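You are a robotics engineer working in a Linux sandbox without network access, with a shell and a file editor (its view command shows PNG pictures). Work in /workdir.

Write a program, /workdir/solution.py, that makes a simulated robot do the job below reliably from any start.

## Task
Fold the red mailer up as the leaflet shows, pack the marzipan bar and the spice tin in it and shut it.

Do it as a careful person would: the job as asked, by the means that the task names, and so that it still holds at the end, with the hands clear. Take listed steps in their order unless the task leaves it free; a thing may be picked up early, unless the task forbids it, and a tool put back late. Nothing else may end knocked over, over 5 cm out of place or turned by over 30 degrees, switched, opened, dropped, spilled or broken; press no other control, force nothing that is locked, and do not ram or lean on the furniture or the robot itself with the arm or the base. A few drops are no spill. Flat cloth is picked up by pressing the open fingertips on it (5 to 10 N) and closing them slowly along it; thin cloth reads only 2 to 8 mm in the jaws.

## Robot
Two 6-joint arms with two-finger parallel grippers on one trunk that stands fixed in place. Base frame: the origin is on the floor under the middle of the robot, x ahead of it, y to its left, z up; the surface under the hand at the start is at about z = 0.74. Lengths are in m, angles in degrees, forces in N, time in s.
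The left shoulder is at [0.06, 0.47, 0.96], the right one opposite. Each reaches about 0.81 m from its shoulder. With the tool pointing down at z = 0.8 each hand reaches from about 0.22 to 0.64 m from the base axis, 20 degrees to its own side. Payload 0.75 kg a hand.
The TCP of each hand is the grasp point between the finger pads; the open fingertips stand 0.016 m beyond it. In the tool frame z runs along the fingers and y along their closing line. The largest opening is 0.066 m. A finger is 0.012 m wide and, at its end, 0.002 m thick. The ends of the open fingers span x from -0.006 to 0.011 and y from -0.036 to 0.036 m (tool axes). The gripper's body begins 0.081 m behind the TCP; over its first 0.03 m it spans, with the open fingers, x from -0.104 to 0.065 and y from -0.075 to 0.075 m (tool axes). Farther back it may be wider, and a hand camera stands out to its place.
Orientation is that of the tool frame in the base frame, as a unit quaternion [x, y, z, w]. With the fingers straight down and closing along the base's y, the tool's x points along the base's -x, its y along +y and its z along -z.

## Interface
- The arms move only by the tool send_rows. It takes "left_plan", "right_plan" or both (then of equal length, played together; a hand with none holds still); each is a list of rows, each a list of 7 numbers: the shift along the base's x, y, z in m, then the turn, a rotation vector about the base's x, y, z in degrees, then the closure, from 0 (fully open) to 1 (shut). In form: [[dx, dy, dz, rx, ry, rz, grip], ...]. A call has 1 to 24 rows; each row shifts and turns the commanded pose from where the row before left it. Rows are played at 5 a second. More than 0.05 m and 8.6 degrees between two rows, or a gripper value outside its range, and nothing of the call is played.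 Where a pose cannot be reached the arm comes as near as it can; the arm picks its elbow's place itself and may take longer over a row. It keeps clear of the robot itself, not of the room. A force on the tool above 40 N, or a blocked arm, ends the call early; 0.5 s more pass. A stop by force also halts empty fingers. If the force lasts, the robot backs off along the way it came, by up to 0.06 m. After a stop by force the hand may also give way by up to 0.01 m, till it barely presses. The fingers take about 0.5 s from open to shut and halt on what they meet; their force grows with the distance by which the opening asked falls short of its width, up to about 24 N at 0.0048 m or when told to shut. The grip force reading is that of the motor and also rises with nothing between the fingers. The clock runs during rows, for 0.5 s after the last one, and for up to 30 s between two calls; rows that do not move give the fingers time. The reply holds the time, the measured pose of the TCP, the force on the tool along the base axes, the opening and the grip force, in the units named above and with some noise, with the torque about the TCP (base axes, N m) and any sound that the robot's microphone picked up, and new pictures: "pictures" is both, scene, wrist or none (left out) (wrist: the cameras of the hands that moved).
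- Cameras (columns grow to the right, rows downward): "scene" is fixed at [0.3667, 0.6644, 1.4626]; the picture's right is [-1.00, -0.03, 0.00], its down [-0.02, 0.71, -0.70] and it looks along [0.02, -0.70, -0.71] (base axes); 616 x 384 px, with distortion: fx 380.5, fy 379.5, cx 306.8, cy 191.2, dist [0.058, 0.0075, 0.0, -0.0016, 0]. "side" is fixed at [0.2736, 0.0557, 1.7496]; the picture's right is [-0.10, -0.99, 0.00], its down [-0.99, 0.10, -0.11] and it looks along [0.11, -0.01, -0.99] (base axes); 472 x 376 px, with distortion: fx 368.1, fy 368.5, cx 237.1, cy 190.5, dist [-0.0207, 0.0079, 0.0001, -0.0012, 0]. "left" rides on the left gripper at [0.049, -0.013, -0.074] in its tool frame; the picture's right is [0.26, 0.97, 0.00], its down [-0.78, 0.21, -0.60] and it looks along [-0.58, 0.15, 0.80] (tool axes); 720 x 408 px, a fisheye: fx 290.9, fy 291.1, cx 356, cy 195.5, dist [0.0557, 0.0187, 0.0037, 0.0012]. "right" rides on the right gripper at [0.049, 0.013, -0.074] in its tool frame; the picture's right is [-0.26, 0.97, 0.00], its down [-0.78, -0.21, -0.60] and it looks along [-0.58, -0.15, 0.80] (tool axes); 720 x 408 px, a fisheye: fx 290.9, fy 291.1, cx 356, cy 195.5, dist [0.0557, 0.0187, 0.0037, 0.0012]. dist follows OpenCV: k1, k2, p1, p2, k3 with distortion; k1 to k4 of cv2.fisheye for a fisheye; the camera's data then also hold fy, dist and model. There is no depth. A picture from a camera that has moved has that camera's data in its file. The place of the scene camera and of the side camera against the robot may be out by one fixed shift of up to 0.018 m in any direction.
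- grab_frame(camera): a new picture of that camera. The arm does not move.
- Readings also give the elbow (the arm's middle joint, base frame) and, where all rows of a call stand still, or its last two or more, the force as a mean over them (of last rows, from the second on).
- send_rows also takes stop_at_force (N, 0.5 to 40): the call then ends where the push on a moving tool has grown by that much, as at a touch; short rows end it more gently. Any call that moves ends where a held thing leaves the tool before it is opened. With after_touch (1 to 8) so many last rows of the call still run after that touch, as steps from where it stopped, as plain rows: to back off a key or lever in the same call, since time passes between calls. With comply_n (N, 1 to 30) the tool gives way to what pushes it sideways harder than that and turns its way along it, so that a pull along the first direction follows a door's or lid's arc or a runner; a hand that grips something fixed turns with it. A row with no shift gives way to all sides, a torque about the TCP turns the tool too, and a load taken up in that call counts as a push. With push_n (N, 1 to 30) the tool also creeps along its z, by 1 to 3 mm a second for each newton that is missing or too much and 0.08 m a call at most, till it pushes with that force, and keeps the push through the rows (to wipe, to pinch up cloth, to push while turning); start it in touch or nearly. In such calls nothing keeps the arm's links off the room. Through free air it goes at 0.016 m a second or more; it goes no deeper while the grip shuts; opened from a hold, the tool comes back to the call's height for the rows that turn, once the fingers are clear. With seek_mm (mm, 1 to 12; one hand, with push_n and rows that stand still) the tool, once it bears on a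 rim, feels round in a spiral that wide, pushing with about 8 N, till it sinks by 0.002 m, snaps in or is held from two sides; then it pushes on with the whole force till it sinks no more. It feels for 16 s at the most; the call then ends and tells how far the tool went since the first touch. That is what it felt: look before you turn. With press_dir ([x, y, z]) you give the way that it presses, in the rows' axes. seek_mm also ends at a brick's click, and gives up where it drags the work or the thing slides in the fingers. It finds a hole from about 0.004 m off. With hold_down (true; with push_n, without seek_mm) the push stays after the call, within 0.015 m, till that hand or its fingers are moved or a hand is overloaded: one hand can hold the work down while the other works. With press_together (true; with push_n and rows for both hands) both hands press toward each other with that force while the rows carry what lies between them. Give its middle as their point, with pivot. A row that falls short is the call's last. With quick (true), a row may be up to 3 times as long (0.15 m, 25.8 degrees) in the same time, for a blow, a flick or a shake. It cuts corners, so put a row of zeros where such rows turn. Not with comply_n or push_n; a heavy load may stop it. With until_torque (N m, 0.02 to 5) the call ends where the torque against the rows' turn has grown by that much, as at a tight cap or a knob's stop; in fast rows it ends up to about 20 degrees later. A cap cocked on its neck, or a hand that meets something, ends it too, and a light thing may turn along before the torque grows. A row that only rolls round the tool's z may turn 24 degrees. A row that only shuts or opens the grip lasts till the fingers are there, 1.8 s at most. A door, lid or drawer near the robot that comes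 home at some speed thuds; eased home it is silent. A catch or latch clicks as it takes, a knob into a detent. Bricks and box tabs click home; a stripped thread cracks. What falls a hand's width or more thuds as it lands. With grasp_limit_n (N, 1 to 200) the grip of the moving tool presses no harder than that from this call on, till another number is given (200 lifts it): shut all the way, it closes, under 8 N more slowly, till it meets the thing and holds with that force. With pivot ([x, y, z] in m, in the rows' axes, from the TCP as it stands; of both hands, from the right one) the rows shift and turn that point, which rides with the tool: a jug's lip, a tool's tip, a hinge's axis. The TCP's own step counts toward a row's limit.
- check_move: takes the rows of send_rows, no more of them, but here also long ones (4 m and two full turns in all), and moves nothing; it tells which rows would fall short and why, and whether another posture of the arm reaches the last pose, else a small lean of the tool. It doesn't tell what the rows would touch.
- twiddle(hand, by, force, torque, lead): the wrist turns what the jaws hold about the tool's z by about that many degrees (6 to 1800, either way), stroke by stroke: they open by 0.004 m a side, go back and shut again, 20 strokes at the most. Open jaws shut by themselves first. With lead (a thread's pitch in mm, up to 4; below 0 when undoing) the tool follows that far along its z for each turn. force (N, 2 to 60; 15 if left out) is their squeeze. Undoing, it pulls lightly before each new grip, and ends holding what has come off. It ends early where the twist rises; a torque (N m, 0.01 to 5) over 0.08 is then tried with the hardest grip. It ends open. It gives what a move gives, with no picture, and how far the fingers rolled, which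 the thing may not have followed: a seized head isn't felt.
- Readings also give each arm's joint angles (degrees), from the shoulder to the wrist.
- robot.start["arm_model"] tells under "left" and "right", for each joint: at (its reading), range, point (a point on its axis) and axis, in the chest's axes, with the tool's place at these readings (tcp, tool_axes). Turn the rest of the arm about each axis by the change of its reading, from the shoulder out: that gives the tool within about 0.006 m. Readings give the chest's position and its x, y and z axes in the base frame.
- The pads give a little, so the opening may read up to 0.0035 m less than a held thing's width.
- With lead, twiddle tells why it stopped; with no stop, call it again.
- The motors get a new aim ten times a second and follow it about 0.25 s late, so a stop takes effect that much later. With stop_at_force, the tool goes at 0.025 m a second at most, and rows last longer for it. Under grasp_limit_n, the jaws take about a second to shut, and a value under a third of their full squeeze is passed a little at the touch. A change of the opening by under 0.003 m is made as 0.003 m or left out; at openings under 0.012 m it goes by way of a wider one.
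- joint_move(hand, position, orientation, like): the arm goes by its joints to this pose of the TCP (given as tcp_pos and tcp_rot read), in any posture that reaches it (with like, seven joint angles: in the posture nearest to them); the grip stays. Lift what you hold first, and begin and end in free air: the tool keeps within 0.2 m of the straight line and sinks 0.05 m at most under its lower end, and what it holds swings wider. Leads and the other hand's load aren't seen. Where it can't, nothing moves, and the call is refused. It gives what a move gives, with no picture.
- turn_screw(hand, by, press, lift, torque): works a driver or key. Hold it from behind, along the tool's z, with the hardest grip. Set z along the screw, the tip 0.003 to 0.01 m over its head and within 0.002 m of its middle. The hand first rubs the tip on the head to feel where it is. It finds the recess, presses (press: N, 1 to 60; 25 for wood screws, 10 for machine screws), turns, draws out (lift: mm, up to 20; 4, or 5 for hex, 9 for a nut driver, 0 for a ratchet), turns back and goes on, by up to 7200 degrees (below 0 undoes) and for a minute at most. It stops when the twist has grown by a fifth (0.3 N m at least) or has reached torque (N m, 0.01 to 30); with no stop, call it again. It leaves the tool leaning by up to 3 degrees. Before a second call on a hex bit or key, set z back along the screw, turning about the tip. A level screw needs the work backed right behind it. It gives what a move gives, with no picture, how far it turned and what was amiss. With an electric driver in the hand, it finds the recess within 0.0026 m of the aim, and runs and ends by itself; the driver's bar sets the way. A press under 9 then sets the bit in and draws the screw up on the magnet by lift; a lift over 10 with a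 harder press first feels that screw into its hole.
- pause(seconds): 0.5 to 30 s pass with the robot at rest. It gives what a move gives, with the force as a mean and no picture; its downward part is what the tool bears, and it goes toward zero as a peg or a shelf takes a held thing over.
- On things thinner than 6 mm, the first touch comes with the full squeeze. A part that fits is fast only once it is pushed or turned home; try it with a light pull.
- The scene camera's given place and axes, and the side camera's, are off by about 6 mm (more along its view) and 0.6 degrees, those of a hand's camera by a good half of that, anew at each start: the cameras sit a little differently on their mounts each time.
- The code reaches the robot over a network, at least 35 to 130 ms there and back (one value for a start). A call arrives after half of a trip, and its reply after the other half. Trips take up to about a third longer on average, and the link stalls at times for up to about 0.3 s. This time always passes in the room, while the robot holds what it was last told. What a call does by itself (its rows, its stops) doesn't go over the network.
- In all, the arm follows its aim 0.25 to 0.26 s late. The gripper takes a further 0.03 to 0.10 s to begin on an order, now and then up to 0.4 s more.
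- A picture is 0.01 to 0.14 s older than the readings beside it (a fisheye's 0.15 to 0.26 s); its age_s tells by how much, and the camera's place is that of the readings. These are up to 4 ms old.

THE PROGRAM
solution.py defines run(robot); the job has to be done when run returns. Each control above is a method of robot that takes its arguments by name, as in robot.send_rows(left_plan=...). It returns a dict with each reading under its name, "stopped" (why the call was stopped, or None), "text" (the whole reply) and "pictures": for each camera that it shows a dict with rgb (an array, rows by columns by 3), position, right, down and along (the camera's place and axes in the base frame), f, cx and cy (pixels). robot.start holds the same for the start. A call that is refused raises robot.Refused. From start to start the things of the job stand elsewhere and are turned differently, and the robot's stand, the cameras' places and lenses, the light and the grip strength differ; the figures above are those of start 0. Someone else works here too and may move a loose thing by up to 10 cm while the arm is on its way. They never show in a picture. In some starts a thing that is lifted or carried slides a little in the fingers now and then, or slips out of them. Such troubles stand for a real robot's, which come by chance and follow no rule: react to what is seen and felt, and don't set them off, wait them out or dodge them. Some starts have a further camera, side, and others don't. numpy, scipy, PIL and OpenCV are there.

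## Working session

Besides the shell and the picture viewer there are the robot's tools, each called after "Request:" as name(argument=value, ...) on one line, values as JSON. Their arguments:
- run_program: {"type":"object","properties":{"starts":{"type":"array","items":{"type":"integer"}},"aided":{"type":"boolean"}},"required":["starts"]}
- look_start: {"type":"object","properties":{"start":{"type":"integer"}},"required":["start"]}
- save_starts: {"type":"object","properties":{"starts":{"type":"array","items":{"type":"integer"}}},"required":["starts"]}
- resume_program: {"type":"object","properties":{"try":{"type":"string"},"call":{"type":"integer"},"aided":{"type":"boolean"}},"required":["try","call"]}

Start 0 reads:
time_s: 0.0
left_tcp_pos: [0.3079, 0.174, 1.0738]
left_tcp_rot: [0.003, 1.0, 0.006, -0.005]
left_ft_force: [0.1, 1.0, -1.3]
left_torque: [0.02, 0.05, -0.01]
left_gripper_width: 0.066
left_gripper_force: 0.1
left_joint angles: [50.1, 6.0, 0.0, 79.9, 0.0, 95.0, 49.7]
left_elbow: [0.118, 0.401, 1.252]
right_tcp_pos: [0.4013, -0.1897, 0.9893]
right_tcp_rot: [-0.002, 1.0, -0.004, -0.007]
right_ft_force: [-0.1, -0.2, 0.0]
right_torque: [-0.01, 0.05, 0.0]
right_gripper_width: 0.066
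right_gripper_force: 0.1
right_joint angles: [39.3, 17.6, 0.0, 79.9, 0.1, 83.5, 39.1]
right_elbow: [0.174, -0.377, 1.2279]
chest position: [-0.0001, 0.0001, 0.9599]
chest axes: [[1.0, 0.0, 0.0], [0.0, 1.0, 0.0], [0.0, 0.0, 1.0]]
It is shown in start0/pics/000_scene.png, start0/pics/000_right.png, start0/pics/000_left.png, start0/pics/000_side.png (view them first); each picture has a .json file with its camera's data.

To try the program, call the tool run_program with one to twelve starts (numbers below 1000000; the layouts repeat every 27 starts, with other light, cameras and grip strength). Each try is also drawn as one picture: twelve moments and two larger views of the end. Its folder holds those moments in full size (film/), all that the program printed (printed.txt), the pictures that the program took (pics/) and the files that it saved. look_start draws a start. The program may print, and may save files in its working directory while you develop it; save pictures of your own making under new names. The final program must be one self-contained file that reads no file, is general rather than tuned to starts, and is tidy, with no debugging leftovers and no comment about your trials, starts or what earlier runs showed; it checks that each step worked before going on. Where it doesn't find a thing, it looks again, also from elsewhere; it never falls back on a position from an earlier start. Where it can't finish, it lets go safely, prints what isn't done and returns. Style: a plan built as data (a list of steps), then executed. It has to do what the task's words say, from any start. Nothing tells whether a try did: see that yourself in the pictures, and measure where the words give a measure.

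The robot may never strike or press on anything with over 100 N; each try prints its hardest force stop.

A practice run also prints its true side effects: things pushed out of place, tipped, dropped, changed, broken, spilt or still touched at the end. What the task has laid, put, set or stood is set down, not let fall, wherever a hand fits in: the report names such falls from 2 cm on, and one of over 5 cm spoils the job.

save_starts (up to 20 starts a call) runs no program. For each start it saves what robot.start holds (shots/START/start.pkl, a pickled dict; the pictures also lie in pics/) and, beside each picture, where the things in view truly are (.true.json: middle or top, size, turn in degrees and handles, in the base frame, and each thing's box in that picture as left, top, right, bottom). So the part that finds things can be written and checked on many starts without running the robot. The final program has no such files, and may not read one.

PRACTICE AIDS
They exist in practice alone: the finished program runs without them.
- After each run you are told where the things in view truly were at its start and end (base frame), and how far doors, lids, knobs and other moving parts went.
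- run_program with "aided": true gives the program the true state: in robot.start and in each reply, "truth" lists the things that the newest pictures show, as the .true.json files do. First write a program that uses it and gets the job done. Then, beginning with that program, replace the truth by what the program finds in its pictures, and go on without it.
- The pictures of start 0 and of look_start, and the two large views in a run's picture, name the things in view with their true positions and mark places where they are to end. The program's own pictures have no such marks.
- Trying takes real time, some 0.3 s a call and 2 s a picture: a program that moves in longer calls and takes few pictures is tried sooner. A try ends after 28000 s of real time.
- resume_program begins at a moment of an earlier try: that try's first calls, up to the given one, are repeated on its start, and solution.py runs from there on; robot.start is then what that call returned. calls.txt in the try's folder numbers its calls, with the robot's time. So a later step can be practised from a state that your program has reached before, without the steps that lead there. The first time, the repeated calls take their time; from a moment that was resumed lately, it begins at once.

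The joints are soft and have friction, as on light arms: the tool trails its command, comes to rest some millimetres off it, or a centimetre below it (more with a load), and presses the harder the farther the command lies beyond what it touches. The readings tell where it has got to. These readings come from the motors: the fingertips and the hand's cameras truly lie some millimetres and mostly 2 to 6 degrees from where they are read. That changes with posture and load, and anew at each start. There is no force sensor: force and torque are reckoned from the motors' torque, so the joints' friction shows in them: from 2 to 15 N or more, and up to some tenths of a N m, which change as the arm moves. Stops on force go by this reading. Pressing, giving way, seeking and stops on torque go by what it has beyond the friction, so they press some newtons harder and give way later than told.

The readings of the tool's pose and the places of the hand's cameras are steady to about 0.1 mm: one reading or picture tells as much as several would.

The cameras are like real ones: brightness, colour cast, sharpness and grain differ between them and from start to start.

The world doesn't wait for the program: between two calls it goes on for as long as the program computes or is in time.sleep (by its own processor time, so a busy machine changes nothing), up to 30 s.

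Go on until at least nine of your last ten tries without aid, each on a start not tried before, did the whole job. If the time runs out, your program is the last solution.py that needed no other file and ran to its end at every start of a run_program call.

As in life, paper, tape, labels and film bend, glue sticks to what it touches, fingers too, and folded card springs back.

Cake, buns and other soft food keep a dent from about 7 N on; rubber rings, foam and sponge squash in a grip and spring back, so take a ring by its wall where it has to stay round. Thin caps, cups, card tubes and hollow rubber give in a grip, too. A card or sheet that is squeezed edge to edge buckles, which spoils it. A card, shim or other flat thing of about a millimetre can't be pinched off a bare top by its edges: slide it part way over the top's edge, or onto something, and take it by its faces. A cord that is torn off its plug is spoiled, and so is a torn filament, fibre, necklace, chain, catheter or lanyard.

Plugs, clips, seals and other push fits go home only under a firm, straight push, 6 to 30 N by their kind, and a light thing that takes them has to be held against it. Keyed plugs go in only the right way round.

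```bash
cd /workdir; ls -laR . | head -50; cat start0/pics/*.json; nproc; free -g; python3 -V; python3 -c "import cv2, scipy, numpy; print(cv2.__version__, scipy.__version__, numpy.__version__)"; pip list 2>/dev/null
```

```text
.:
total 16
drwxr-xr-x  4 agent agent 4096 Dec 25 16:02 .
drwxr-xr-x 22 root  root  4096 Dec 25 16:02 ..
drwxr-xr-x  2 agent agent 4096 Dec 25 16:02 pics
drwxr-xr-x  3 agent agent 4096 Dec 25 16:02 start0

./pics:
total 8
drwxr-xr-x 2 agent agent 4096 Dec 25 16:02 .
drwxr-xr-x 4 agent agent 4096 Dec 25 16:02 ..

./start0:
total 12
drwxr-xr-x 3 agent agent 4096 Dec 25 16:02 .
drwxr-xr-x 4 agent agent 4096 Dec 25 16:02 ..
drwxr-xr-x 2 agent agent 4096 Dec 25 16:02 pics

./start0/pics:
total 1460
drwxr-xr-x 2 agent agent   4096 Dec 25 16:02 .
drwxr-xr-x 3 agent agent   4096 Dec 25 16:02 ..
-rw-r--r-- 1 agent agent    270 Jan  1  1970 000_left.json
-rw-r--r-- 1 agent agent 388251 Jan  1  1970 000_left.png
-rw-r--r-- 1 agent agent    274 Jan  1  1970 000_right.json
-rw-r--r-- 1 agent agent 445901 Jan  1  1970 000_right.png
-rw-r--r-- 1 agent agent    273 Jan  1  1970 000_scene.json
-rw-r--r-- 1 agent agent 365076 Jan  1  1970 000_scene.png
-rw-r--r-- 1 agent agent    277 Jan  1  1970 000_side.json
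-rw-r--r-- 1 agent agent 262592 Jan  1  1970 000_side.png
{"position": [0.2602, 0.16, 1.1478], "right": [-0.2524, 0.9675, 0.015], "down": [0.7816, 0.1946, 0.5926], "along": [0.5704, 0.1612, -0.8054], "f": 290.9, "cx": 356.0, "cy": 195.5, "fy": 291.1, "dist": [0.0557, 0.0187, 0.0037, 0.0012], "model": "fisheye", "age_s": 0.172}{"position": [0.3532, -0.1769, 1.063], "right": [0.2517, 0.9678, -0.011], "down": [0.7838, -0.1971, 0.5889], "along": [0.5678, -0.1569, -0.8081], "f": 290.9, "cx": 356.0, "cy": 195.5, "fy": 291.1, "dist": [0.0557, 0.0187, 0.0037, 0.0012], "model": "fisheye", "age_s": 0.236}{"position": [0.3667, 0.6644, 1.4626], "right": [-0.9997, -0.0255, 0.0], "down": [-0.0181, 0.7096, -0.7043], "along": [0.0179, -0.7041, -0.7099], "f": 380.5, "cx": 306.8, "cy": 191.2, "fy": 379.5, "dist": [0.058, 0.0075, 0.0, -0.0016, 0], "model": "radial", "age_s": 0.092}{"position": [0.2736, 0.0557, 1.7496], "right": [-0.103, -0.9947, 0.0], "down": [-0.9886, 0.1024, -0.1103], "along": [0.1097, -0.0114, -0.9939], "f": 368.1, "cx": 237.1, "cy": 190.5, "fy": 368.5, "dist": [-0.0207, 0.0079, 0.0001, -0.0012, 0], "model": "radial", "age_s": 0.096}2
               total        used        free      shared  buff/cache   available
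Mem:               3           0           3           0           0           3
Swap:              0           0           0
Python 3.13.15
4.12.0 1.16.1 2.3.5
```

View /workdir/start0/pics/000_scene.png

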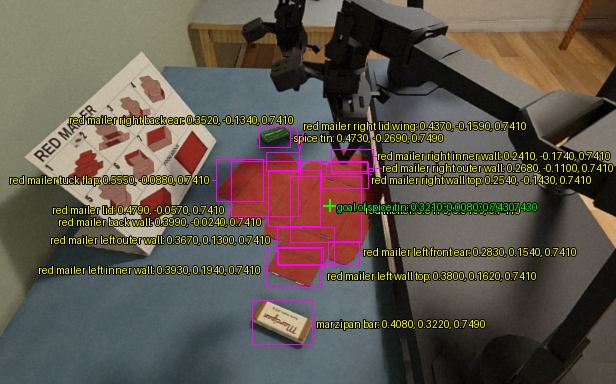

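View /workdir/start0/pics/000_side.png

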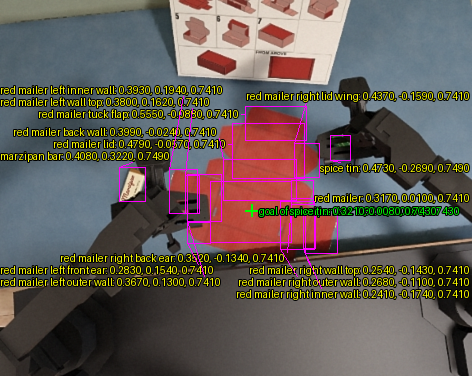

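View /workdir/start0/pics/000_left.png

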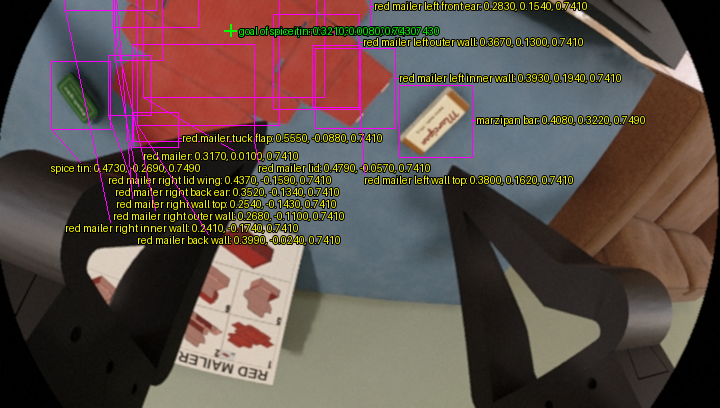

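View /workdir/start0/pics/000_right.png

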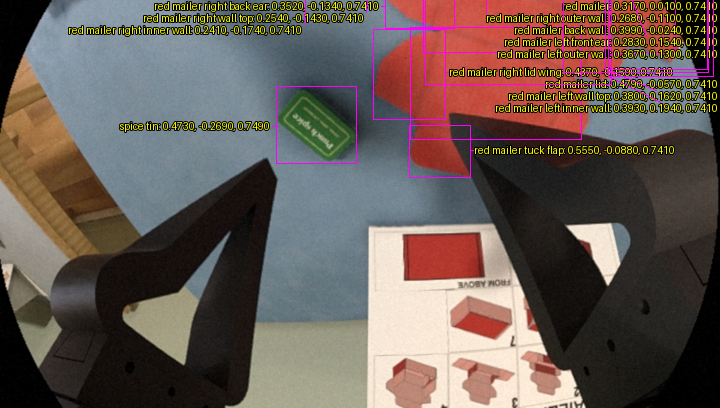

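Request:
save_starts(starts=[0,1,2,3,4,5,6,7,8,9,10,11,12,13])

```text
shots/0: start.pkl, pics/000_scene.true.json, pics/000_right.true.json, pics/000_left.true.json, pics/000_side.true.json
shots/1: start.pkl, pics/000_scene.true.json, pics/000_right.true.json, pics/000_left.true.json, pics/000_side.true.json
shots/2: start.pkl, pics/000_scene.true.json, pics/000_right.true.json, pics/000_left.true.json, pics/000_side.true.json
shots/3: start.pkl, pics/000_scene.true.json, pics/000_right.true.json, pics/000_left.true.json, pics/000_side.true.json
shots/4: start.pkl, pics/000_scene.true.json, pics/000_right.true.json, pics/000_left.true.json, pics/000_side.true.json
shots/5: start.pkl, pics/000_scene.true.json, pics/000_right.true.json, pics/000_left.true.json, pics/000_side.true.json
shots/6: start.pkl, pics/000_scene.true.json, pics/000_right.true.json, pics/000_left.true.json, pics/000_side.true.json
shots/7: start.pkl, pics/000_scene.true.json, pics/000_right.true.json, pics/000_left.true.json, pics/000_side.true.json
shots/8: start.pkl, pics/000_scene.true.json, pics/000_right.true.json, pics/000_left.true.json, pics/000_side.true.json
shots/9: start.pkl, pics/000_scene.true.json, pics/000_right.true.json, pics/000_left.true.json, pics/000_side.true.json
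shots/10: start.pkl, pics/000_scene.true.json, pics/000_right.true.json, pics/000_left.true.json, pics/000_side.true.json
shots/11: start.pkl, pics/000_scene.true.json, pics/000_right.true.json, pics/000_left.true.json, pics/000_side.true.json
shots/12: start.pkl, pics/000_scene.true.json, pics/000_right.true.json, pics/000_left.true.json, pics/000_side.true.json
shots/13: start.pkl, pics/000_scene.true.json, pics/000_right.true.json, pics/000_left.true.json, pics/000_side.true.json
```

```bash
cd /workdir; ls shots/0/pics; cat shots/0/pics/000_scene.true.json; echo; python3 -c "
import pickle
s=pickle.load(open('shots/0/start.pkl','rb'))
for k,v in s.items():
    if k!='pictures': print(k,':',v)
for k,v in s['pictures'].items():
    print(k,{a:(b if a!='rgb' else b.shape) for a,b in v.items()})
"
```

```text
000_left.json
000_left.png
000_left.true.json
000_right.json
000_right.png
000_right.true.json
000_scene.json
000_scene.png
000_scene.true.json
000_side.json
000_side.png
000_side.true.json
{"time_s": 0.0, "things": [{"name": "red mailer", "centre": [0.317, 0.01, 0.741], "size": [0.196, 0.113, 0.003], "yaw": -112.0, "tilt": 0, "foot_top_z": [0.74, 0.743], "box": [290, 176, 361, 242]}, {"name": "marzipan bar", "centre": [0.408, 0.322, 0.749], "size": [0.11, 0.045, 0.018], "yaw": -23.0, "tilt": 0, "foot_top_z": [0.74, 0.758], "box": [252, 300, 312, 344]}, {"name": "red mailer inside", "top": [0.321, 0.008, 0.743], "size": [0.152, 0.086], "yaw": -112.0}, {"name": "spice tin", "centre": [0.473, -0.269, 0.749], "size": [0.086, 0.053, 0.018], "yaw": -147.0, "tilt": 0, "foot_top_z": [0.74, 0.758], "box": [259, 126, 290, 147]}, {"name": "red mailer right lid wing", "centre": [0.437, -0.159, 0.741], "handles": [[0.439, -0.184, 0.741]], "moves": "turns", "axis": [-0.92, 0.38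, 0.0], "pivot": [0.444, -0.136, 0.741], "now": 0.0, "shut_open": [90.0, 0.0], "box": [266, 152, 299, 171]}, {"name": "red mailer right back ear", "centre": [0.352, -0.134, 0.741], "handles": [[0.341, -0.151, 0.741]], "moves": "turns", "axis": [-0.92, 0.38, 0.0], "pivot": [0.363, -0.112, 0.741], "now": 0.0, "shut_open": [90.0, 0.0], "box": [300, 161, 326, 176]}, {"name": "red mailer lid", "centre": [0.479, -0.057, 0.741], "moves": "turns", "axis": [-0.38, -0.92, 0.0], "pivot": [0.428, -0.036, 0.741], "now": -0.0, "shut_open": [90.0, 0.0], "box": [231, 161, 298, 216]}, {"name": "red mailer right wall top", "centre": [0.254, -0.143, 0.741], "moves": "turns", "axis": [-0.92, 0.38, 0.0], "pivot": [0.256, -0.139, 0.741], "now": 0.0, "shut_open": [90.0, 0.0], "box": [331, 161, 367, 173]}, {"name": "red mailer right outer wall", "centre": [0.268, -0.11, 0.741], "moves": "turns", "axis": [-0.92, 0.38, 0.0], "pivot": [0.28, -0.081, 0.741], "now": -0.0, "shut_open": [90.0, 0.0], "box": [321, 162, 368, 188]}, {"name": "red mailer right inner wall", "centre": [0.241, -0.174, 0.741], "handles": [[0.233, -0.196, 0.741]], "moves": "turns", "axis": [-0.92, 0.38, 0.0], "pivot": [0.253, -0.146, 0.741], "now": 0.0, "shut_open": [90.0, 0.0], "box": [331, 149, 373, 171]}, {"name": "red mailer back wall", "centre": [0.399, -0.024, 0.741], "moves": "turns", "axis": [-0.38, -0.92, 0.0], "pivot": [0.37, -0.012, 0.741], "now": -0.0, "shut_open": [90.0, 0.0], "box": [268, 170, 320, 226]}, {"name": "red mailer tuck flap", "centre": [0.555, -0.088, 0.741], "handles": [[0.574, -0.096, 0.741]], "moves": "turns", "axis": [-0.38, -0.92, 0.0], "pivot": [0.529, -0.077, 0.741], "now": -0.0, "shut_open": [90.0, 0.0], "box": [216, 159, 263, 201]}, {"name": "red mailer left front ear", "centre": [0.283, 0.154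, 0.741], "handles": [[0.294, 0.17, 0.741]], "moves": "turns", "axis": [0.92, -0.38, 0.0], "pivot": [0.271, 0.131, 0.741], "now": -0.0, "shut_open": [90.0, 0.0], "box": [328, 241, 359, 265]}, {"name": "red mailer left outer wall", "centre": [0.367, 0.13, 0.741], "moves": "turns", "axis": [0.92, -0.38, 0.0], "pivot": [0.355, 0.101, 0.741], "now": -0.0, "shut_open": [90.0, 0.0], "box": [277, 227, 334, 264]}, {"name": "red mailer left wall top", "centre": [0.38, 0.162, 0.741], "moves": "turns", "axis": [0.92, -0.38, 0.0], "pivot": [0.379, 0.159, 0.741], "now": 0.0, "shut_open": [90.0, 0.0], "box": [278, 247, 323, 265]}, {"name": "red mailer left inner wall", "centre": [0.393, 0.194, 0.741], "handles": [[0.402, 0.216, 0.741]], "moves": "turns", "axis": [0.92, -0.38, 0.0], "pivot": [0.381, 0.165, 0.741], "now": 0.0, "shut_open": [90.0, 0.0], "box": [267, 248, 321, 287]}]}
stopped : None
text : time_s: 0.0
left_tcp_pos: [0.3079, 0.174, 1.0738]
left_tcp_rot: [0.003, 1.0, 0.006, -0.005]
left_ft_force: [0.1, 1.0, -1.3]
left_torque: [0.02, 0.05, -0.01]
left_gripper_width: 0.066
left_gripper_force: 0.1
left_joint angles: [50.1, 6.0, 0.0, 79.9, 0.0, 95.0, 49.7]
left_elbow: [0.118, 0.401, 1.252]
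right_tcp_pos: [0.4013, -0.1897, 0.9893]
right_tcp_rot: [-0.002, 1.0, -0.004, -0.007]
right_ft_force: [-0.1, -0.2, 0.0]
right_torque: [-0.01, 0.05, 0.0]
right_gripper_width: 0.066
right_gripper_force: 0.1
right_joint angles: [39.3, 17.6, 0.0, 79.9, 0.1, 83.5, 39.1]
right_elbow: [0.174, -0.377, 1.2279]
chest position: [-0.0001, 0.0001, 0.9599]
chest axes: [[1.0, 0.0, 0.0], [0.0, 1.0, 0.0], [0.0, 0.0, 1.0]]
time_s : 0.0
left_tcp_pos : [0.3079, 0.174, 1.0738]
left_tcp_rot : [0.003, 1.0, 0.006, -0.005]
left_ft_force : [0.1, 1.0, -1.3]
left_torque : [0.02, 0.05, -0.01]
left_gripper_width : 0.066
left_gripper_force : 0.1
left_joint angles : [50.1, 6.0, 0.0, 79.9, 0.0, 95.0, 49.7]
left_elbow : [0.118, 0.401, 1.252]
right_tcp_pos : [0.4013, -0.1897, 0.9893]
right_tcp_rot : [-0.002, 1.0, -0.004, -0.007]
right_ft_force : [-0.1, -0.2, 0.0]
right_torque : [-0.01, 0.05, 0.0]
right_gripper_width : 0.066
right_gripper_force : 0.1
right_joint angles : [39.3, 17.6, 0.0, 79.9, 0.1, 83.5, 39.1]
right_elbow : [0.174, -0.377, 1.2279]
chest position : [-0.0001, 0.0001, 0.9599]
chest axes : [[1.0, 0.0, 0.0], [0.0, 1.0, 0.0], [0.0, 0.0, 1.0]]
arm_model : {'left': {'at': [50.06, 5.97, 0.0, 79.93, 0.01, 95.04, 49.74], 'range': [[-175.0, 175.0], [-104.0, 70.0], [0.0, 0.0], [2.0, 178.0], [-175.0, 175.0], [-105.0, 126.0], [-175.0, 175.0]], 'point': [[0.06, 0.47, -0.048], [0.06, 0.47, 0.0], [0.06, 0.47, 0.0], [0.1181, 0.4007, 0.2922], [0.2461, 0.2477, 0.3065], [0.3102, 0.1713, 0.3136], [0.3091, 0.1725, 0.2089]], 'axis': [[0.0, 0.0, -1.0], [0.7667, 0.642, 0.0], [0.0, 0.0, 0.0], [0.7667, 0.642, 0.0], [-0.6404, 0.7647, -0.0716], [0.7667, 0.642, -0.0002], [0.0106, -0.0123, 0.9999]], 'slides': [False, False, False, False, False, False, False], 'tcp': [0.3081, 0.1737, 0.1139], 'tool_axes': [[-0.9999, 0.0047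, 0.0099], [0.0048, 0.9999, 0.0123], [-0.0098, 0.0123, -0.9999]]}, 'right': {'at': [39.34, 17.57, 0.0, 79.88, 0.11, 83.5, 39.07], 'range': [[-175.0, 175.0], [-104.0, 70.0], [0.0, 0.0], [2.0, 178.0], [-175.0, 175.0], [-105.0, 126.0], [-175.0, 175.0]], 'point': [[0.06, -0.47, -0.0481], [0.06, -0.47, 0.0], [0.06, -0.47, 0.0], [0.1739, -0.3766, 0.268], [0.3273, -0.2509, 0.2421], [0.404, -0.188, 0.2291], [0.4025, -0.189, 0.1244]], 'axis': [[0.0, 0.0, 1.0], [-0.634, 0.7734, 0.0], [0.0, 0.0, 0.0], [-0.634, 0.7734, 0.0], [0.7668, 0.6286, -0.1297], [-0.6338, 0.7735, 0.0018], [-0.014, -0.0091, -0.9999]], 'slides': [False, False, False, False, False, False, False], 'tcp': [0.4013, -0.1898, 0.0294], 'tool_axes': [[-0.9999, -0.0037, 0.0132], [-0.0038, 1.0, -0.009], [-0.0132, -0.0091, -0.9999]]}}
scene {'position': array([0.3667, 0.6644, 1.4626]), 'right': array([-0.9997, -0.0255,  0.    ]), 'down': array([-0.0181,  0.7096, -0.7043]), 'along': array([ 0.0179, -0.7041, -0.7099]), 'f': 380.5, 'cx': 306.8, 'cy': 191.2, 'fy': 379.5, 'dist': array([ 0.058 ,  0.0075,  0.    , -0.0016,  0.    ]), 'model': 'radial', 'age_s': 0.092, 'rgb': (384, 616, 3)}
right {'position': array([ 0.3532, -0.1769,  1.063 ]), 'right': array([ 0.2517,  0.9678, -0.011 ]), 'down': array([ 0.7838, -0.1971,  0.5889]), 'along': array([ 0.5678, -0.1569, -0.8081]), 'f': 290.9, 'cx': 356.0, 'cy': 195.5, 'fy': 291.1, 'dist': array([0.0557, 0.0187, 0.0037, 0.0012]), 'model': 'fisheye', 'age_s': 0.236, 'rgb': (408, 720, 3)}
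left {'position': array([0.2602, 0.16  , 1.1478]), 'right': array([-0.2524,  0.9675,  0.015 ]), 'down': array([0.7816, 0.1946, 0.5926]), 'along': array([ 0.5704,  0.1612, -0.8054]), 'f': 290.9, 'cx': 356.0, 'cy': 195.5, 'fy': 291.1, 'dist': array([0.0557, 0.0187, 0.0037, 0.0012]), 'model': 'fisheye', 'age_s': 0.172, 'rgb': (408, 720, 3)}
side {'position': array([0.2736, 0.0557, 1.7496]), 'right': array([-0.103 , -0.9947,  0.    ]), 'down': array([-0.9886,  0.1024, -0.1103]), 'along': array([ 0.1097, -0.0114, -0.9939]), 'f': 368.1, 'cx': 237.1, 'cy': 190.5, 'fy': 368.5, 'dist': array([-0.0207,  0.0079,  0.0001, -0.0012,  0.    ]), 'model': 'radial', 'age_s': 0.096, 'rgb': (376, 472, 3)}
```

Request:
save_starts(starts=[14,15,16,17,18,19,20,21,22,23,24,25,26])

```text
shots/14: start.pkl, pics/000_scene.true.json, pics/000_right.true.json, pics/000_left.true.json, pics/000_side.true.json
shots/15: start.pkl, pics/000_scene.true.json, pics/000_right.true.json, pics/000_left.true.json, pics/000_side.true.json
shots/16: start.pkl, pics/000_scene.true.json, pics/000_right.true.json, pics/000_left.true.json, pics/000_side.true.json
shots/17: start.pkl, pics/000_scene.true.json, pics/000_right.true.json, pics/000_left.true.json, pics/000_side.true.json
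shots/18: start.pkl, pics/000_scene.true.json, pics/000_right.true.json, pics/000_left.true.json, pics/000_side.true.json
shots/19: start.pkl, pics/000_scene.true.json, pics/000_right.true.json, pics/000_left.true.json, pics/000_side.true.json
shots/20: start.pkl, pics/000_scene.true.json, pics/000_right.true.json, pics/000_left.true.json, pics/000_side.true.json
shots/21: start.pkl, pics/000_scene.true.json, pics/000_right.true.json, pics/000_left.true.json, pics/000_side.true.json
shots/22: start.pkl, pics/000_scene.true.json, pics/000_right.true.json, pics/000_left.true.json, pics/000_side.true.json
shots/23: start.pkl, pics/000_scene.true.json, pics/000_right.true.json, pics/000_left.true.json, pics/000_side.true.json
shots/24: start.pkl, pics/000_scene.true.json, pics/000_right.true.json, pics/000_left.true.json, pics/000_side.true.json
shots/25: start.pkl, pics/000_scene.true.json, pics/000_right.true.json, pics/000_left.true.json, pics/000_side.true.json
shots/26: start.pkl, pics/000_scene.true.json, pics/000_right.true.json, pics/000_left.true.json, pics/000_side.true.json
```

```bash
cd /workdir; mkdir -p tools out; cat > tools/load.py <<'E'
import pickle, json, glob, numpy as np
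def load(n):
    s=pickle.load(open(f'/workdir/shots/{n}/start.pkl','rb'))
    T={}
    for f in glob.glob(f'/workdir/shots/{n}/pics/*.true.json'):
        for t in json.load(open(f))['things']:
            T.setdefault(t['name'],t)
    return s,T
E
python3 -c "
import sys; sys.path.insert(0,'tools')
from load import *
for n in range(27):
    s,T=load(n)
    print(n,list(s['pictures']), 'L',s['left_tcp_pos'],'R',s['right_tcp_pos'], s['chest position'])
    for k,t in T.items():
        if 'moves' not in t: print('    ',k,t.get('centre',t.get('top')),t['size'],t['yaw'])
"
python3 -c "
import sys; sys.path.insert(0,'tools')
from load import *
import cv2
ims=[]
for n in range(27):
    s,T=load(n)
    im=s['pictures']['scene']['rgb'].copy(); cv2.putText(im,str(n),(5,25),0,0.8,(255,255,0),2); ims.append(cv2.resize(im,(616,384)))
for k in range(3):
    g=np.vstack([np.hstack(ims[k*9+r*3:k*9+r*3+3]) for r in range(3)])
    cv2.imwrite(f'out/scenes{k}.png',g[:,:,::-1])
"
```

```text
0 ['scene', 'right', 'left', 'side'] L [0.3079, 0.174, 1.0738] R [0.4013, -0.1897, 0.9893] [-0.0001, 0.0001, 0.9599]
     red mailer [0.317, 0.01, 0.741] [0.196, 0.113, 0.003] -112.0
     marzipan bar [0.408, 0.322, 0.749] [0.11, 0.045, 0.018] -23.0
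     red mailer inside [0.321, 0.008, 0.743] [0.152, 0.086] -112.0
     spice tin [0.473, -0.269, 0.749] [0.086, 0.053, 0.018] -147.0
1 ['scene', 'right', 'left', 'side'] L [0.361, 0.2105, 1.018] R [0.3338, -0.1133, 1.0301] [0.0, 0.0001, 0.9601]
     red mailer [0.327, 0.06, 0.741] [0.196, 0.113, 0.003] -57.0
     marzipan bar [0.321, 0.303, 0.749] [0.11, 0.045, 0.018] 7.0
     red mailer inside [0.331, 0.062, 0.743] [0.152, 0.086] -57.0
     spice tin [0.476, -0.29, 0.749] [0.086, 0.053, 0.018] -137.0
2 ['scene', 'right', 'left', 'side'] L [0.3747, 0.1825, 0.9807] R [0.3856, -0.2187, 1.0163] [0.0, 0.0001, 0.9602]
     red mailer [0.359, -0.001, 0.741] [0.196, 0.113, 0.003] -89.0
     marzipan bar [0.412, 0.305, 0.749] [0.11, 0.045, 0.018] 13.0
     red mailer inside [0.363, -0.001, 0.743] [0.152, 0.086] -89.0
     spice tin [0.264, -0.357, 0.749] [0.086, 0.053, 0.018] 166.0
3 ['scene', 'right', 'left', 'side'] L [0.2757, 0.0862, 1.0727] R [0.3321, -0.1182, 1.014] [0.0001, 0.0001, 0.9601]
     red mailer [0.352, -0.029, 0.741] [0.196, 0.113, 0.003] -80.0
     marzipan bar [0.394, 0.363, 0.749] [0.11, 0.045, 0.018] 15.0
     red mailer inside [0.356, -0.028, 0.743] [0.152, 0.086] -80.0
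     spice tin [0.302, -0.307, 0.749] [0.086, 0.053, 0.018] -133.0
4 ['scene', 'right', 'left', 'side'] L [0.4139, 0.2032, 0.9825] R [0.2728, -0.0945, 1.0727] [-0.0001, 0.0001, 0.9601]
     red mailer [0.294, 0.008, 0.741] [0.196, 0.113, 0.003] -108.0
     marzipan bar [0.45, 0.382, 0.749] [0.11, 0.045, 0.018] -37.0
     red mailer inside [0.298, 0.007, 0.743] [0.152, 0.086] -108.0
     spice tin [0.297, -0.356, 0.749] [0.086, 0.053, 0.018] -135.0
5 ['scene', 'right', 'left', 'side'] L [0.3305, 0.1245, 1.0088] R [0.3131, -0.1622, 1.0681] [0.0, -0.0, 0.9599]
     red mailer [0.318, -0.026, 0.741] [0.196, 0.113, 0.003] -97.0
     marzipan bar [0.429, 0.366, 0.749] [0.11, 0.045, 0.018] -18.0
     red mailer inside [0.322, -0.026, 0.743] [0.152, 0.086] -97.0
     spice tin [0.493, -0.297, 0.749] [0.086, 0.053, 0.018] 163.0
6 ['scene', 'right', 'left', 'side'] L [0.3348, 0.1117, 1.0373] R [0.3319, -0.1185, 1.0417] [0.0002, -0.0, 0.9598]
     red mailer [0.335, 0.011, 0.741] [0.196, 0.113, 0.003] -84.0
     marzipan bar [0.344, 0.32, 0.749] [0.11, 0.045, 0.018] -40.0
     red mailer inside [0.339, 0.011, 0.743] [0.152, 0.086] -84.0
     spice tin [0.406, -0.344, 0.749] [0.086, 0.053, 0.018] -148.0
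7 ['scene', 'right', 'left', 'side'] L [0.3788, 0.1749, 0.9827] R [0.437, -0.2204, 0.968] [-0.0002, -0.0, 0.9599]
     red mailer [0.325, 0.012, 0.741] [0.196, 0.113, 0.003] -103.0
     marzipan bar [0.474, 0.358, 0.749] [0.11, 0.045, 0.018] -26.0
     red mailer inside [0.329, 0.011, 0.743] [0.152, 0.086] -103.0
     spice tin [0.499, -0.32, 0.749] [0.086, 0.053, 0.018] 155.0
8 ['scene', 'right', 'left', 'side'] L [0.3376, 0.1044, 1.0429] R [0.3653, -0.2009, 0.9974] [-0.0, 0.0001, 0.9601]
     red mailer [0.368, -0.014, 0.741] [0.196, 0.113, 0.003] -86.0
     marzipan bar [0.297, 0.315, 0.749] [0.11, 0.045, 0.018] 19.0
     red mailer inside [0.372, -0.014, 0.743] [0.152, 0.086] -86.0
     spice tin [0.44, -0.371, 0.749] [0.086, 0.053, 0.018] 150.0
9 ['scene', 'right', 'left', 'side'] L [0.3367, 0.1028, 0.9807] R [0.3431, -0.2382, 1.0739] [-0.0, 0.0, 0.9602]
     red mailer [0.357, -0.05, 0.741] [0.196, 0.113, 0.003] -81.0
     marzipan bar [0.481, 0.229, 0.749] [0.11, 0.045, 0.018] 23.0
     red mailer inside [0.361, -0.05, 0.743] [0.152, 0.086] -81.0
     spice tin [0.288, -0.376, 0.749] [0.086, 0.053, 0.018] 177.0
10 ['scene', 'right', 'left', 'side'] L [0.3277, 0.1316, 1.0082] R [0.4559, -0.2939, 0.9957] [-0.0002, 0.0, 0.96]
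     red mailer [0.327, -0.044, 0.741] [0.196, 0.113, 0.003] -55.0
     marzipan bar [0.398, 0.317, 0.749] [0.11, 0.045, 0.018] -20.0
     red mailer inside [0.33, -0.041, 0.743] [0.152, 0.086] -55.0
     spice tin [0.261, -0.329, 0.749] [0.086, 0.053, 0.018] -158.0
11 ['scene', 'right', 'left', 'side'] L [0.3755, 0.182, 0.9988] R [0.2807, -0.0646, 0.9447] [-0.0001, -0.0002, 0.9601]
     red mailer [0.333, 0.057, 0.741] [0.196, 0.113, 0.003] -76.0
     marzipan bar [0.473, 0.313, 0.749] [0.11, 0.045, 0.018] 29.0
     red mailer inside [0.336, 0.058, 0.743] [0.152, 0.086] -76.0
     spice tin [0.312, -0.311, 0.749] [0.086, 0.053, 0.018] -137.0
12 ['scene', 'right', 'left', 'side'] L [0.3242, 0.1404, 1.0121] R [0.3389, -0.0947, 0.9848] [0.0001, 0.0001, 0.9599]
     red mailer [0.358, 0.029, 0.741] [0.196, 0.113, 0.003] -126.0
     marzipan bar [0.436, 0.365, 0.749] [0.11, 0.045, 0.018] -14.0
     red mailer inside [0.361, 0.027, 0.743] [0.152, 0.086] -126.0
     spice tin [0.416, -0.275, 0.749] [0.086, 0.053, 0.018] -154.0
13 ['scene', 'right', 'left', 'side'] L [0.3403, 0.0894, 0.9813] R [0.3897, -0.1468, 0.9689] [-0.0, 0.0, 0.9599]
     red mailer [0.301, -0.014, 0.741] [0.196, 0.113, 0.003] -105.0
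     marzipan bar [0.452, 0.33, 0.749] [0.11, 0.045, 0.018] -2.0
     red mailer inside [0.305, -0.015, 0.743] [0.152, 0.086] -105.0
     spice tin [0.315, -0.372, 0.749] [0.086, 0.053, 0.018] -132.0
14 ['scene', 'right', 'left', 'side'] L [0.2741, 0.092, 1.0534] R [0.268, -0.1065, 1.0644] [-0.0001, -0.0, 0.96]
     red mailer [0.346, 0.02, 0.741] [0.196, 0.113, 0.003] -58.0
     marzipan bar [0.318, 0.303, 0.749] [0.11, 0.045, 0.018] 18.0
     red mailer inside [0.349, 0.022, 0.743] [0.152, 0.086] -58.0
     spice tin [0.349, -0.389, 0.749] [0.086, 0.053, 0.018] -175.0
15 ['scene', 'right', 'left', 'side'] L [0.3188, 0.1521, 1.0298] R [0.3304, -0.1239, 1.0526] [0.0, -0.0, 0.96]
     red mailer [0.325, -0.026, 0.741] [0.196, 0.113, 0.003] -73.0
     marzipan bar [0.407, 0.351, 0.749] [0.11, 0.045, 0.018] -23.0
     red mailer inside [0.329, -0.025, 0.743] [0.152, 0.086] -73.0
     spice tin [0.48, -0.256, 0.749] [0.086, 0.053, 0.018] -130.0
16 ['scene', 'right', 'left', 'side'] L [0.2788, 0.0749, 1.0526] R [0.4297, -0.2498, 0.9822] [0.0001, -0.0001, 0.9601]
     red mailer [0.3, -0.029, 0.741] [0.196, 0.113, 0.003] -92.0
     marzipan bar [0.499, 0.222, 0.749] [0.11, 0.045, 0.018] -10.0
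     red mailer inside [0.304, -0.029, 0.743] [0.152, 0.086] -92.0
     spice tin [0.425, -0.377, 0.749] [0.086, 0.053, 0.018] -168.0
17 ['scene', 'right', 'left', 'side'] L [0.3486, 0.2292, 1.0252] R [0.3811, -0.1684, 0.9738] [-0.0, -0.0001, 0.9601]
     red mailer [0.338, 0.022, 0.741] [0.196, 0.113, 0.003] -118.0
     marzipan bar [0.302, 0.323, 0.749] [0.11, 0.045, 0.018] -22.0
     red mailer inside [0.342, 0.02, 0.743] [0.152, 0.086] -118.0
     spice tin [0.471, -0.23, 0.749] [0.086, 0.053, 0.018] -178.0
18 ['scene', 'right', 'left', 'side'] L [0.4023, 0.2093, 0.9731] R [0.3782, -0.1754, 0.9895] [0.0001, -0.0001, 0.9601]
     red mailer [0.303, 0.017, 0.741] [0.196, 0.113, 0.003] -110.0
     marzipan bar [0.46, 0.365, 0.749] [0.11, 0.045, 0.018] 30.0
     red mailer inside [0.307, 0.015, 0.743] [0.152, 0.086] -110.0
     spice tin [0.329, -0.312, 0.749] [0.086, 0.053, 0.018] -165.0
19 ['scene', 'right', 'left', 'side'] L [0.3741, 0.1835, 0.9739] R [0.2684, -0.1058, 1.0704] [0.0001, 0.0001, 0.9602]
     red mailer [0.322, 0.05, 0.741] [0.196, 0.113, 0.003] -81.0
     marzipan bar [0.379, 0.379, 0.749] [0.11, 0.045, 0.018] -18.0
     red mailer inside [0.326, 0.05, 0.743] [0.152, 0.086] -81.0
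     spice tin [0.38, -0.367, 0.749] [0.086, 0.053, 0.018] -171.0
20 ['scene', 'right', 'left', 'side'] L [0.3198, 0.1506, 1.0397] R [0.3969, -0.1243, 0.9652] [0.0, -0.0001, 0.9599]
     red mailer [0.353, 0.016, 0.741] [0.196, 0.113, 0.003] -94.0
     marzipan bar [0.4, 0.388, 0.749] [0.11, 0.045, 0.018] -38.0
     red mailer inside [0.357, 0.016, 0.743] [0.152, 0.086] -94.0
     spice tin [0.433, -0.27, 0.749] [0.086, 0.053, 0.018] -153.0
21 ['scene', 'right', 'left', 'side'] L [0.3812, 0.1694, 0.9875] R [0.3387, -0.0973, 1.026] [0.0001, 0.0, 0.9599]
     red mailer [0.318, 0.035, 0.741] [0.196, 0.113, 0.003] -93.0
     marzipan bar [0.519, 0.273, 0.749] [0.11, 0.045, 0.018] 11.0
     red mailer inside [0.322, 0.034, 0.743] [0.152, 0.086] -93.0
     spice tin [0.44, -0.331, 0.749] [0.086, 0.053, 0.018] 166.0
22 ['scene', 'right', 'left', 'side'] L [0.3174, 0.1565, 1.0692] R [0.3233, -0.1408, 1.0104] [-0.0002, 0.0001, 0.9599]
     red mailer [0.34, 0.001, 0.741] [0.196, 0.113, 0.003] -57.0
     marzipan bar [0.338, 0.316, 0.749] [0.11, 0.045, 0.018] -46.0
     red mailer inside [0.344, 0.004, 0.743] [0.152, 0.086] -57.0
     spice tin [0.447, -0.291, 0.749] [0.086, 0.053, 0.018] -159.0
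23 ['scene', 'right', 'left', 'side'] L [0.2673, 0.1093, 1.0749] R [0.3765, -0.1786, 0.995] [-0.0001, -0.0001, 0.9599]
     red mailer [0.31, -0.029, 0.741] [0.196, 0.113, 0.003] -80.0
     marzipan bar [0.45, 0.364, 0.749] [0.11, 0.045, 0.018] 29.0
     red mailer inside [0.314, -0.028, 0.743] [0.152, 0.086] -80.0
     spice tin [0.486, -0.34, 0.749] [0.086, 0.053, 0.018] 171.0
24 ['scene', 'right', 'left', 'side'] L [0.2615, 0.1233, 1.0736] R [0.312, -0.1659, 1.0723] [-0.0, 0.0, 0.96]
     red mailer [0.298, -0.027, 0.741] [0.196, 0.113, 0.003] -99.0
     marzipan bar [0.441, 0.357, 0.749] [0.11, 0.045, 0.018] 18.0
     red mailer inside [0.302, -0.028, 0.743] [0.152, 0.086] -99.0
     spice tin [0.348, -0.334, 0.749] [0.086, 0.053, 0.018] -141.0
25 ['scene', 'right', 'left', 'side'] L [0.3223, 0.1448, 1.0584] R [0.377, -0.178, 1.0073] [-0.0002, 0.0001, 0.96]
     red mailer [0.363, 0.003, 0.741] [0.196, 0.113, 0.003] -63.0
     marzipan bar [0.491, 0.295, 0.749] [0.11, 0.045, 0.018] -37.0
     red mailer inside [0.367, 0.005, 0.743] [0.152, 0.086] -63.0
     spice tin [0.363, -0.292, 0.749] [0.086, 0.053, 0.018] -152.0
26 ['scene', 'right', 'left', 'side'] L [0.3115, 0.1662, 1.0449] R [0.3294, -0.1249, 0.9849] [-0.0001, -0.0001, 0.9597]
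     red mailer [0.323, 0.055, 0.741] [0.196, 0.113, 0.003] -115.0
     marzipan bar [0.284, 0.278, 0.749] [0.11, 0.045, 0.018] 22.0
     red mailer inside [0.327, 0.053, 0.743] [0.152, 0.086] -115.0
     spice tin [0.494, -0.297, 0.749] [0.086, 0.053, 0.018] 164.0
```

View /workdir/out/scenes0.png

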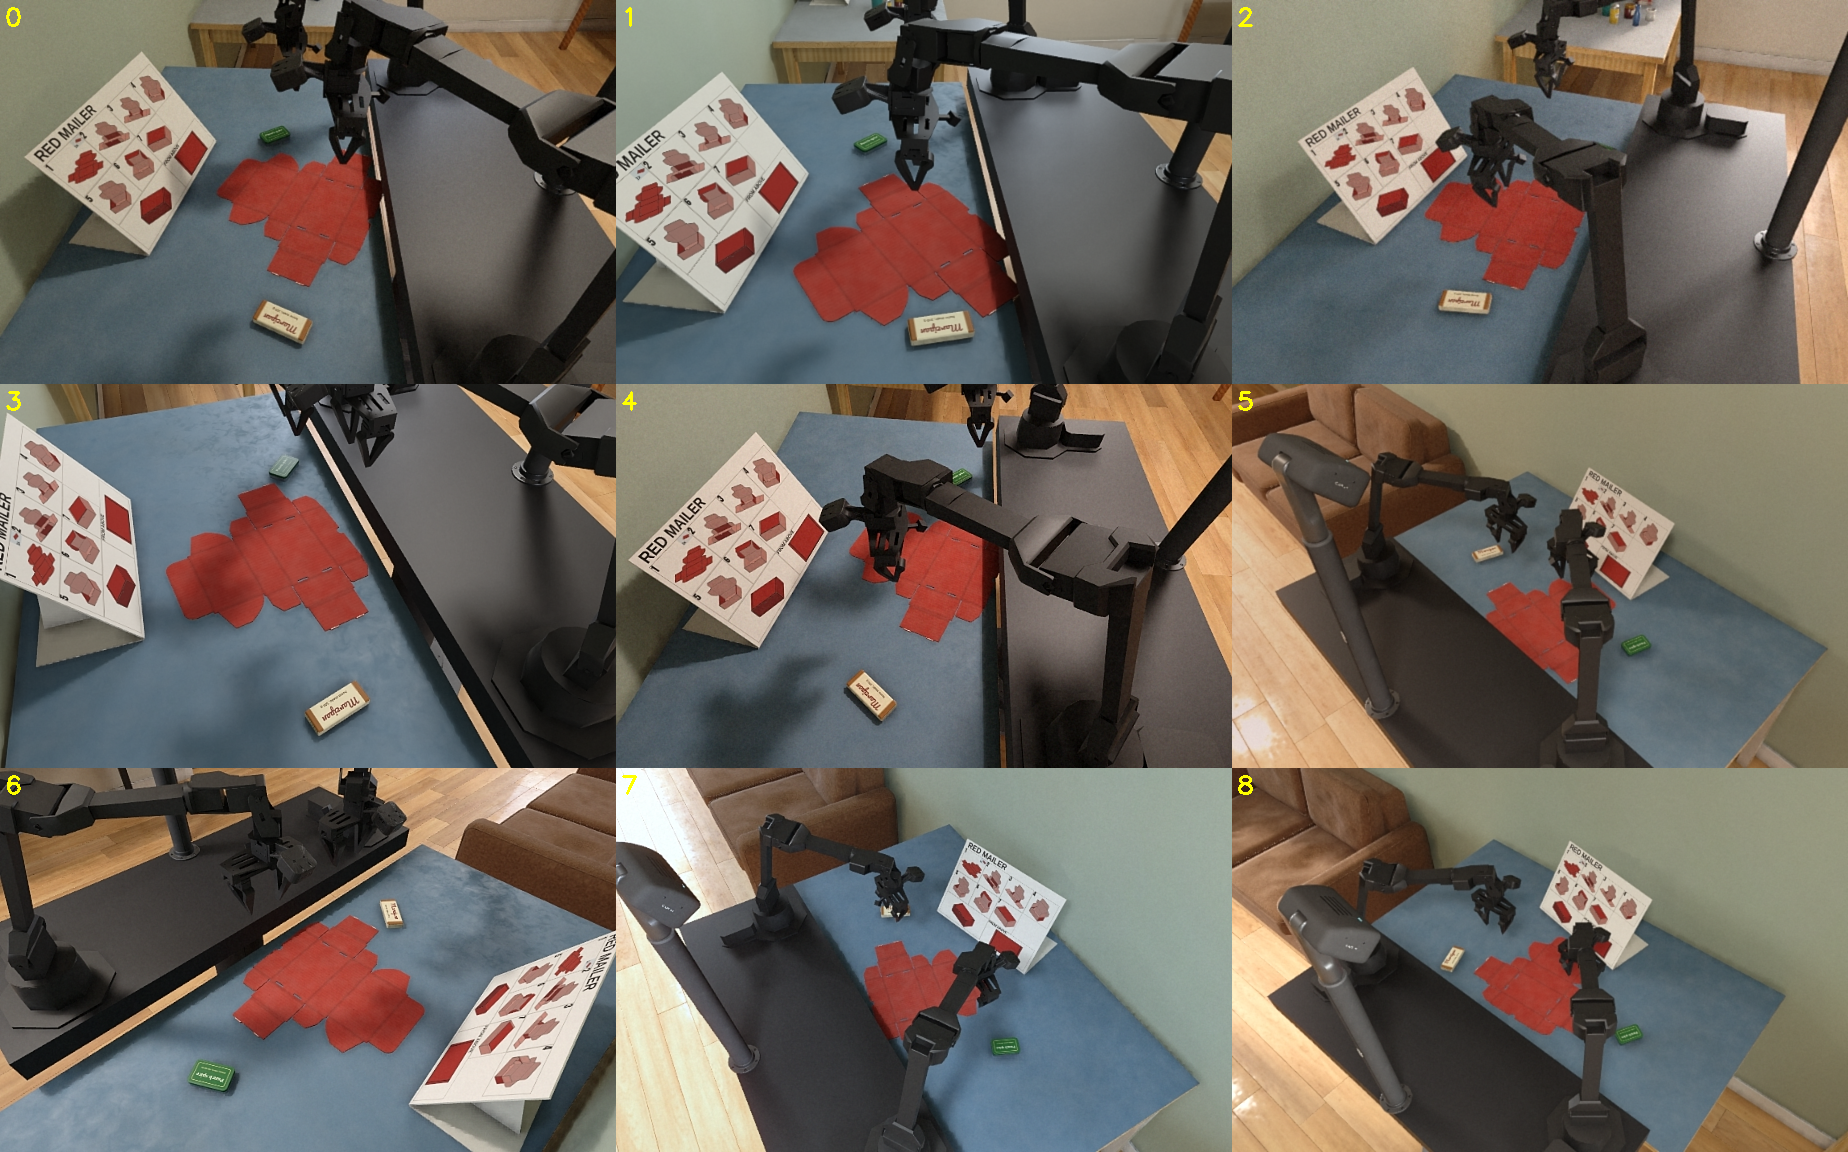

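```bash
cd /workdir; python3 -c "
import sys; sys.path.insert(0,'tools')
from load import *
import collections
D=collections.defaultdict(list)
for n in range(27):
    s,T=load(n)
    m=T['red mailer']; c=np.array(m['centre'])
    # precise yaw from lid & floor
    a=np.radians(m['yaw']+90)
    R=np.array([[np.cos(a),np.sin(a),0],[-np.sin(a),np.cos(a),0],[0,0,1]])
    for k,t in T.items():
        if 'moves' in t:
            D[k].append(np.r_[R@(np.array(t['centre'])-c),R@(np.array(t['pivot'])-c),R@np.array(t['axis']), R@(np.array(t.get('handles',[c])[0])-c), t['shut_open']])
np.set_printoptions(precision=4,suppress=True,linewidth=200)
for k,v in sorted(D.items()):
    v=np.array(v); m=v.mean(0); print(k,len(v),'c',m[:3],'piv',m[3:6],'ax',m[6:9],'h',m[9:12],m[12:], 'sd',v.std(0).max())
print(set(k for n in range(27) for k in load(n)[1]))
"
python3 -c "
import sys; sys.path.insert(0,'tools')
from load import *
import cv2
ims=[]
for n in range(12):
    s,T=load(n)
    im=s['pictures']['side']['rgb'].copy(); cv2.putText(im,str(n),(5,25),0,0.8,(255,255,0),2); ims.append(cv2.resize(im,(472,376)))
g=np.vstack([np.hstack(ims[r*4:r*4+4]) for r in range(3)])
cv2.imwrite(f'out/sides.png',g[:,:,::-1])
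"
```

```text
red mailer back wall 23 c [0.0881 0.0001 0.    ] piv [0.0565 0.     0.    ] ax [-0.0005 -1.      0.    ] h [0. 0. 0.] [90.  0.] sd 0.005535458515670181
red mailer front wall 16 c [-0.0877  0.0001  0.    ] piv [-0.0565 -0.      0.    ] ax [0.0009 1.0003 0.    ] h [0. 0. 0.] [90.  0.] sd 0.005169892818492779
red mailer left back ear 20 c [0.0867 0.12   0.    ] piv [0.0887 0.0949 0.    ] ax [ 0.9998 -0.0001  0.    ] h [0.0826 0.1394 0.    ] [90.  0.] sd 0.006216453522638324
red mailer left front ear 22 c [-0.0865  0.12    0.    ] piv [-0.0886  0.0949  0.    ] ax [ 1.     -0.0014  0.    ] h [-0.0826  0.1395  0.    ] [90.  0.] sd 0.005427249640574182
red mailer left inner wall 24 c [0.    0.199 0.   ] piv [0.0001 0.1681 0.    ] ax [ 0.9995 -0.0008  0.    ] h [0.0001 0.2224 0.    ] [90.  0.] sd 0.005942763970069976
red mailer left lid wing 15 c [0.1747 0.1103 0.    ] piv [0.1728 0.0871 0.    ] ax [ 0.9995 -0.      0.    ] h [0.1861 0.133  0.    ] [90.  0.] sd 0.006478893447110019
red mailer left outer wall 27 c [0.0001 0.13   0.    ] piv [0.     0.0985 0.    ] ax [ 1.    -0.001  0.   ] h [0. 0. 0.] [90.  0.] sd 0.005664410653801689
red mailer left wall top 27 c [0.0001 0.1649 0.    ] piv [0.0002 0.1613 0.    ] ax [ 1.    -0.001  0.   ] h [0. 0. 0.] [90.  0.] sd 0.005664410653801689
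red mailer lid 13 c [ 0.1745 -0.      0.    ] piv [0.1197 0.     0.    ] ax [-0.0001 -1.0008  0.    ] h [0. 0. 0.] [90.  0.] sd 0.005176617998689501
red mailer right back ear 24 c [ 0.0865 -0.12    0.    ] piv [ 0.0886 -0.0951  0.    ] ax [-0.9999  0.0016  0.    ] h [ 0.0825 -0.1395  0.    ] [90.  0.] sd 0.005541681268157905
red mailer right front ear 19 c [-0.0866 -0.1199  0.    ] piv [-0.0888 -0.0948  0.    ] ax [-1.0004  0.0011  0.    ] h [-0.0828 -0.1393  0.    ] [90.  0.] sd 0.0057818864624710935
red mailer right inner wall 26 c [-0.0001 -0.199   0.    ] piv [-0.    -0.168  0.   ] ax [-0.9998  0.0011  0.    ] h [-0.0001 -0.2224  0.    ] [90.  0.] sd 0.00571312601292696
red mailer right lid wing 13 c [ 0.1749 -0.1104  0.    ] piv [ 0.1729 -0.087   0.    ] ax [-1.0006  0.002   0.    ] h [ 0.1861 -0.1332  0.    ] [90.  0.] sd 0.00423931102727953
red mailer right outer wall 26 c [ 0.   -0.13  0.  ] piv [ 0.     -0.0982  0.    ] ax [-0.9998  0.0011  0.    ] h [0. 0. 0.] [90.  0.] sd 0.00571312601292696
red mailer right wall top 26 c [-0.0001 -0.1647  0.    ] piv [-0.     -0.1614  0.    ] ax [-0.9998  0.0011  0.    ] h [0. 0. 0.] [90.  0.] sd 0.00571312601292696
red mailer tuck flap 3 c [ 0.2572 -0.0007  0.    ] piv [ 0.229  -0.0005  0.    ] ax [-0.0021 -0.9986  0.    ] h [ 0.2774 -0.001   0.    ] [90.  0.] sd 0.004434561778696052
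{'red mailer back wall', 'red mailer right inner wall', 'red mailer right front ear', 'red mailer left lid wing', 'red mailer right back ear', 'red mailer tuck flap', 'red mailer front wall', 'red mailer right outer wall', 'red mailer inside', 'red mailer left outer wall', 'red mailer right wall top', 'marzipan bar', 'red mailer left inner wall', 'spice tin', 'red mailer right lid wing', 'red mailer left back ear', 'red mailer lid', 'red mailer left wall top', 'red mailer', 'red mailer left front ear'}
```

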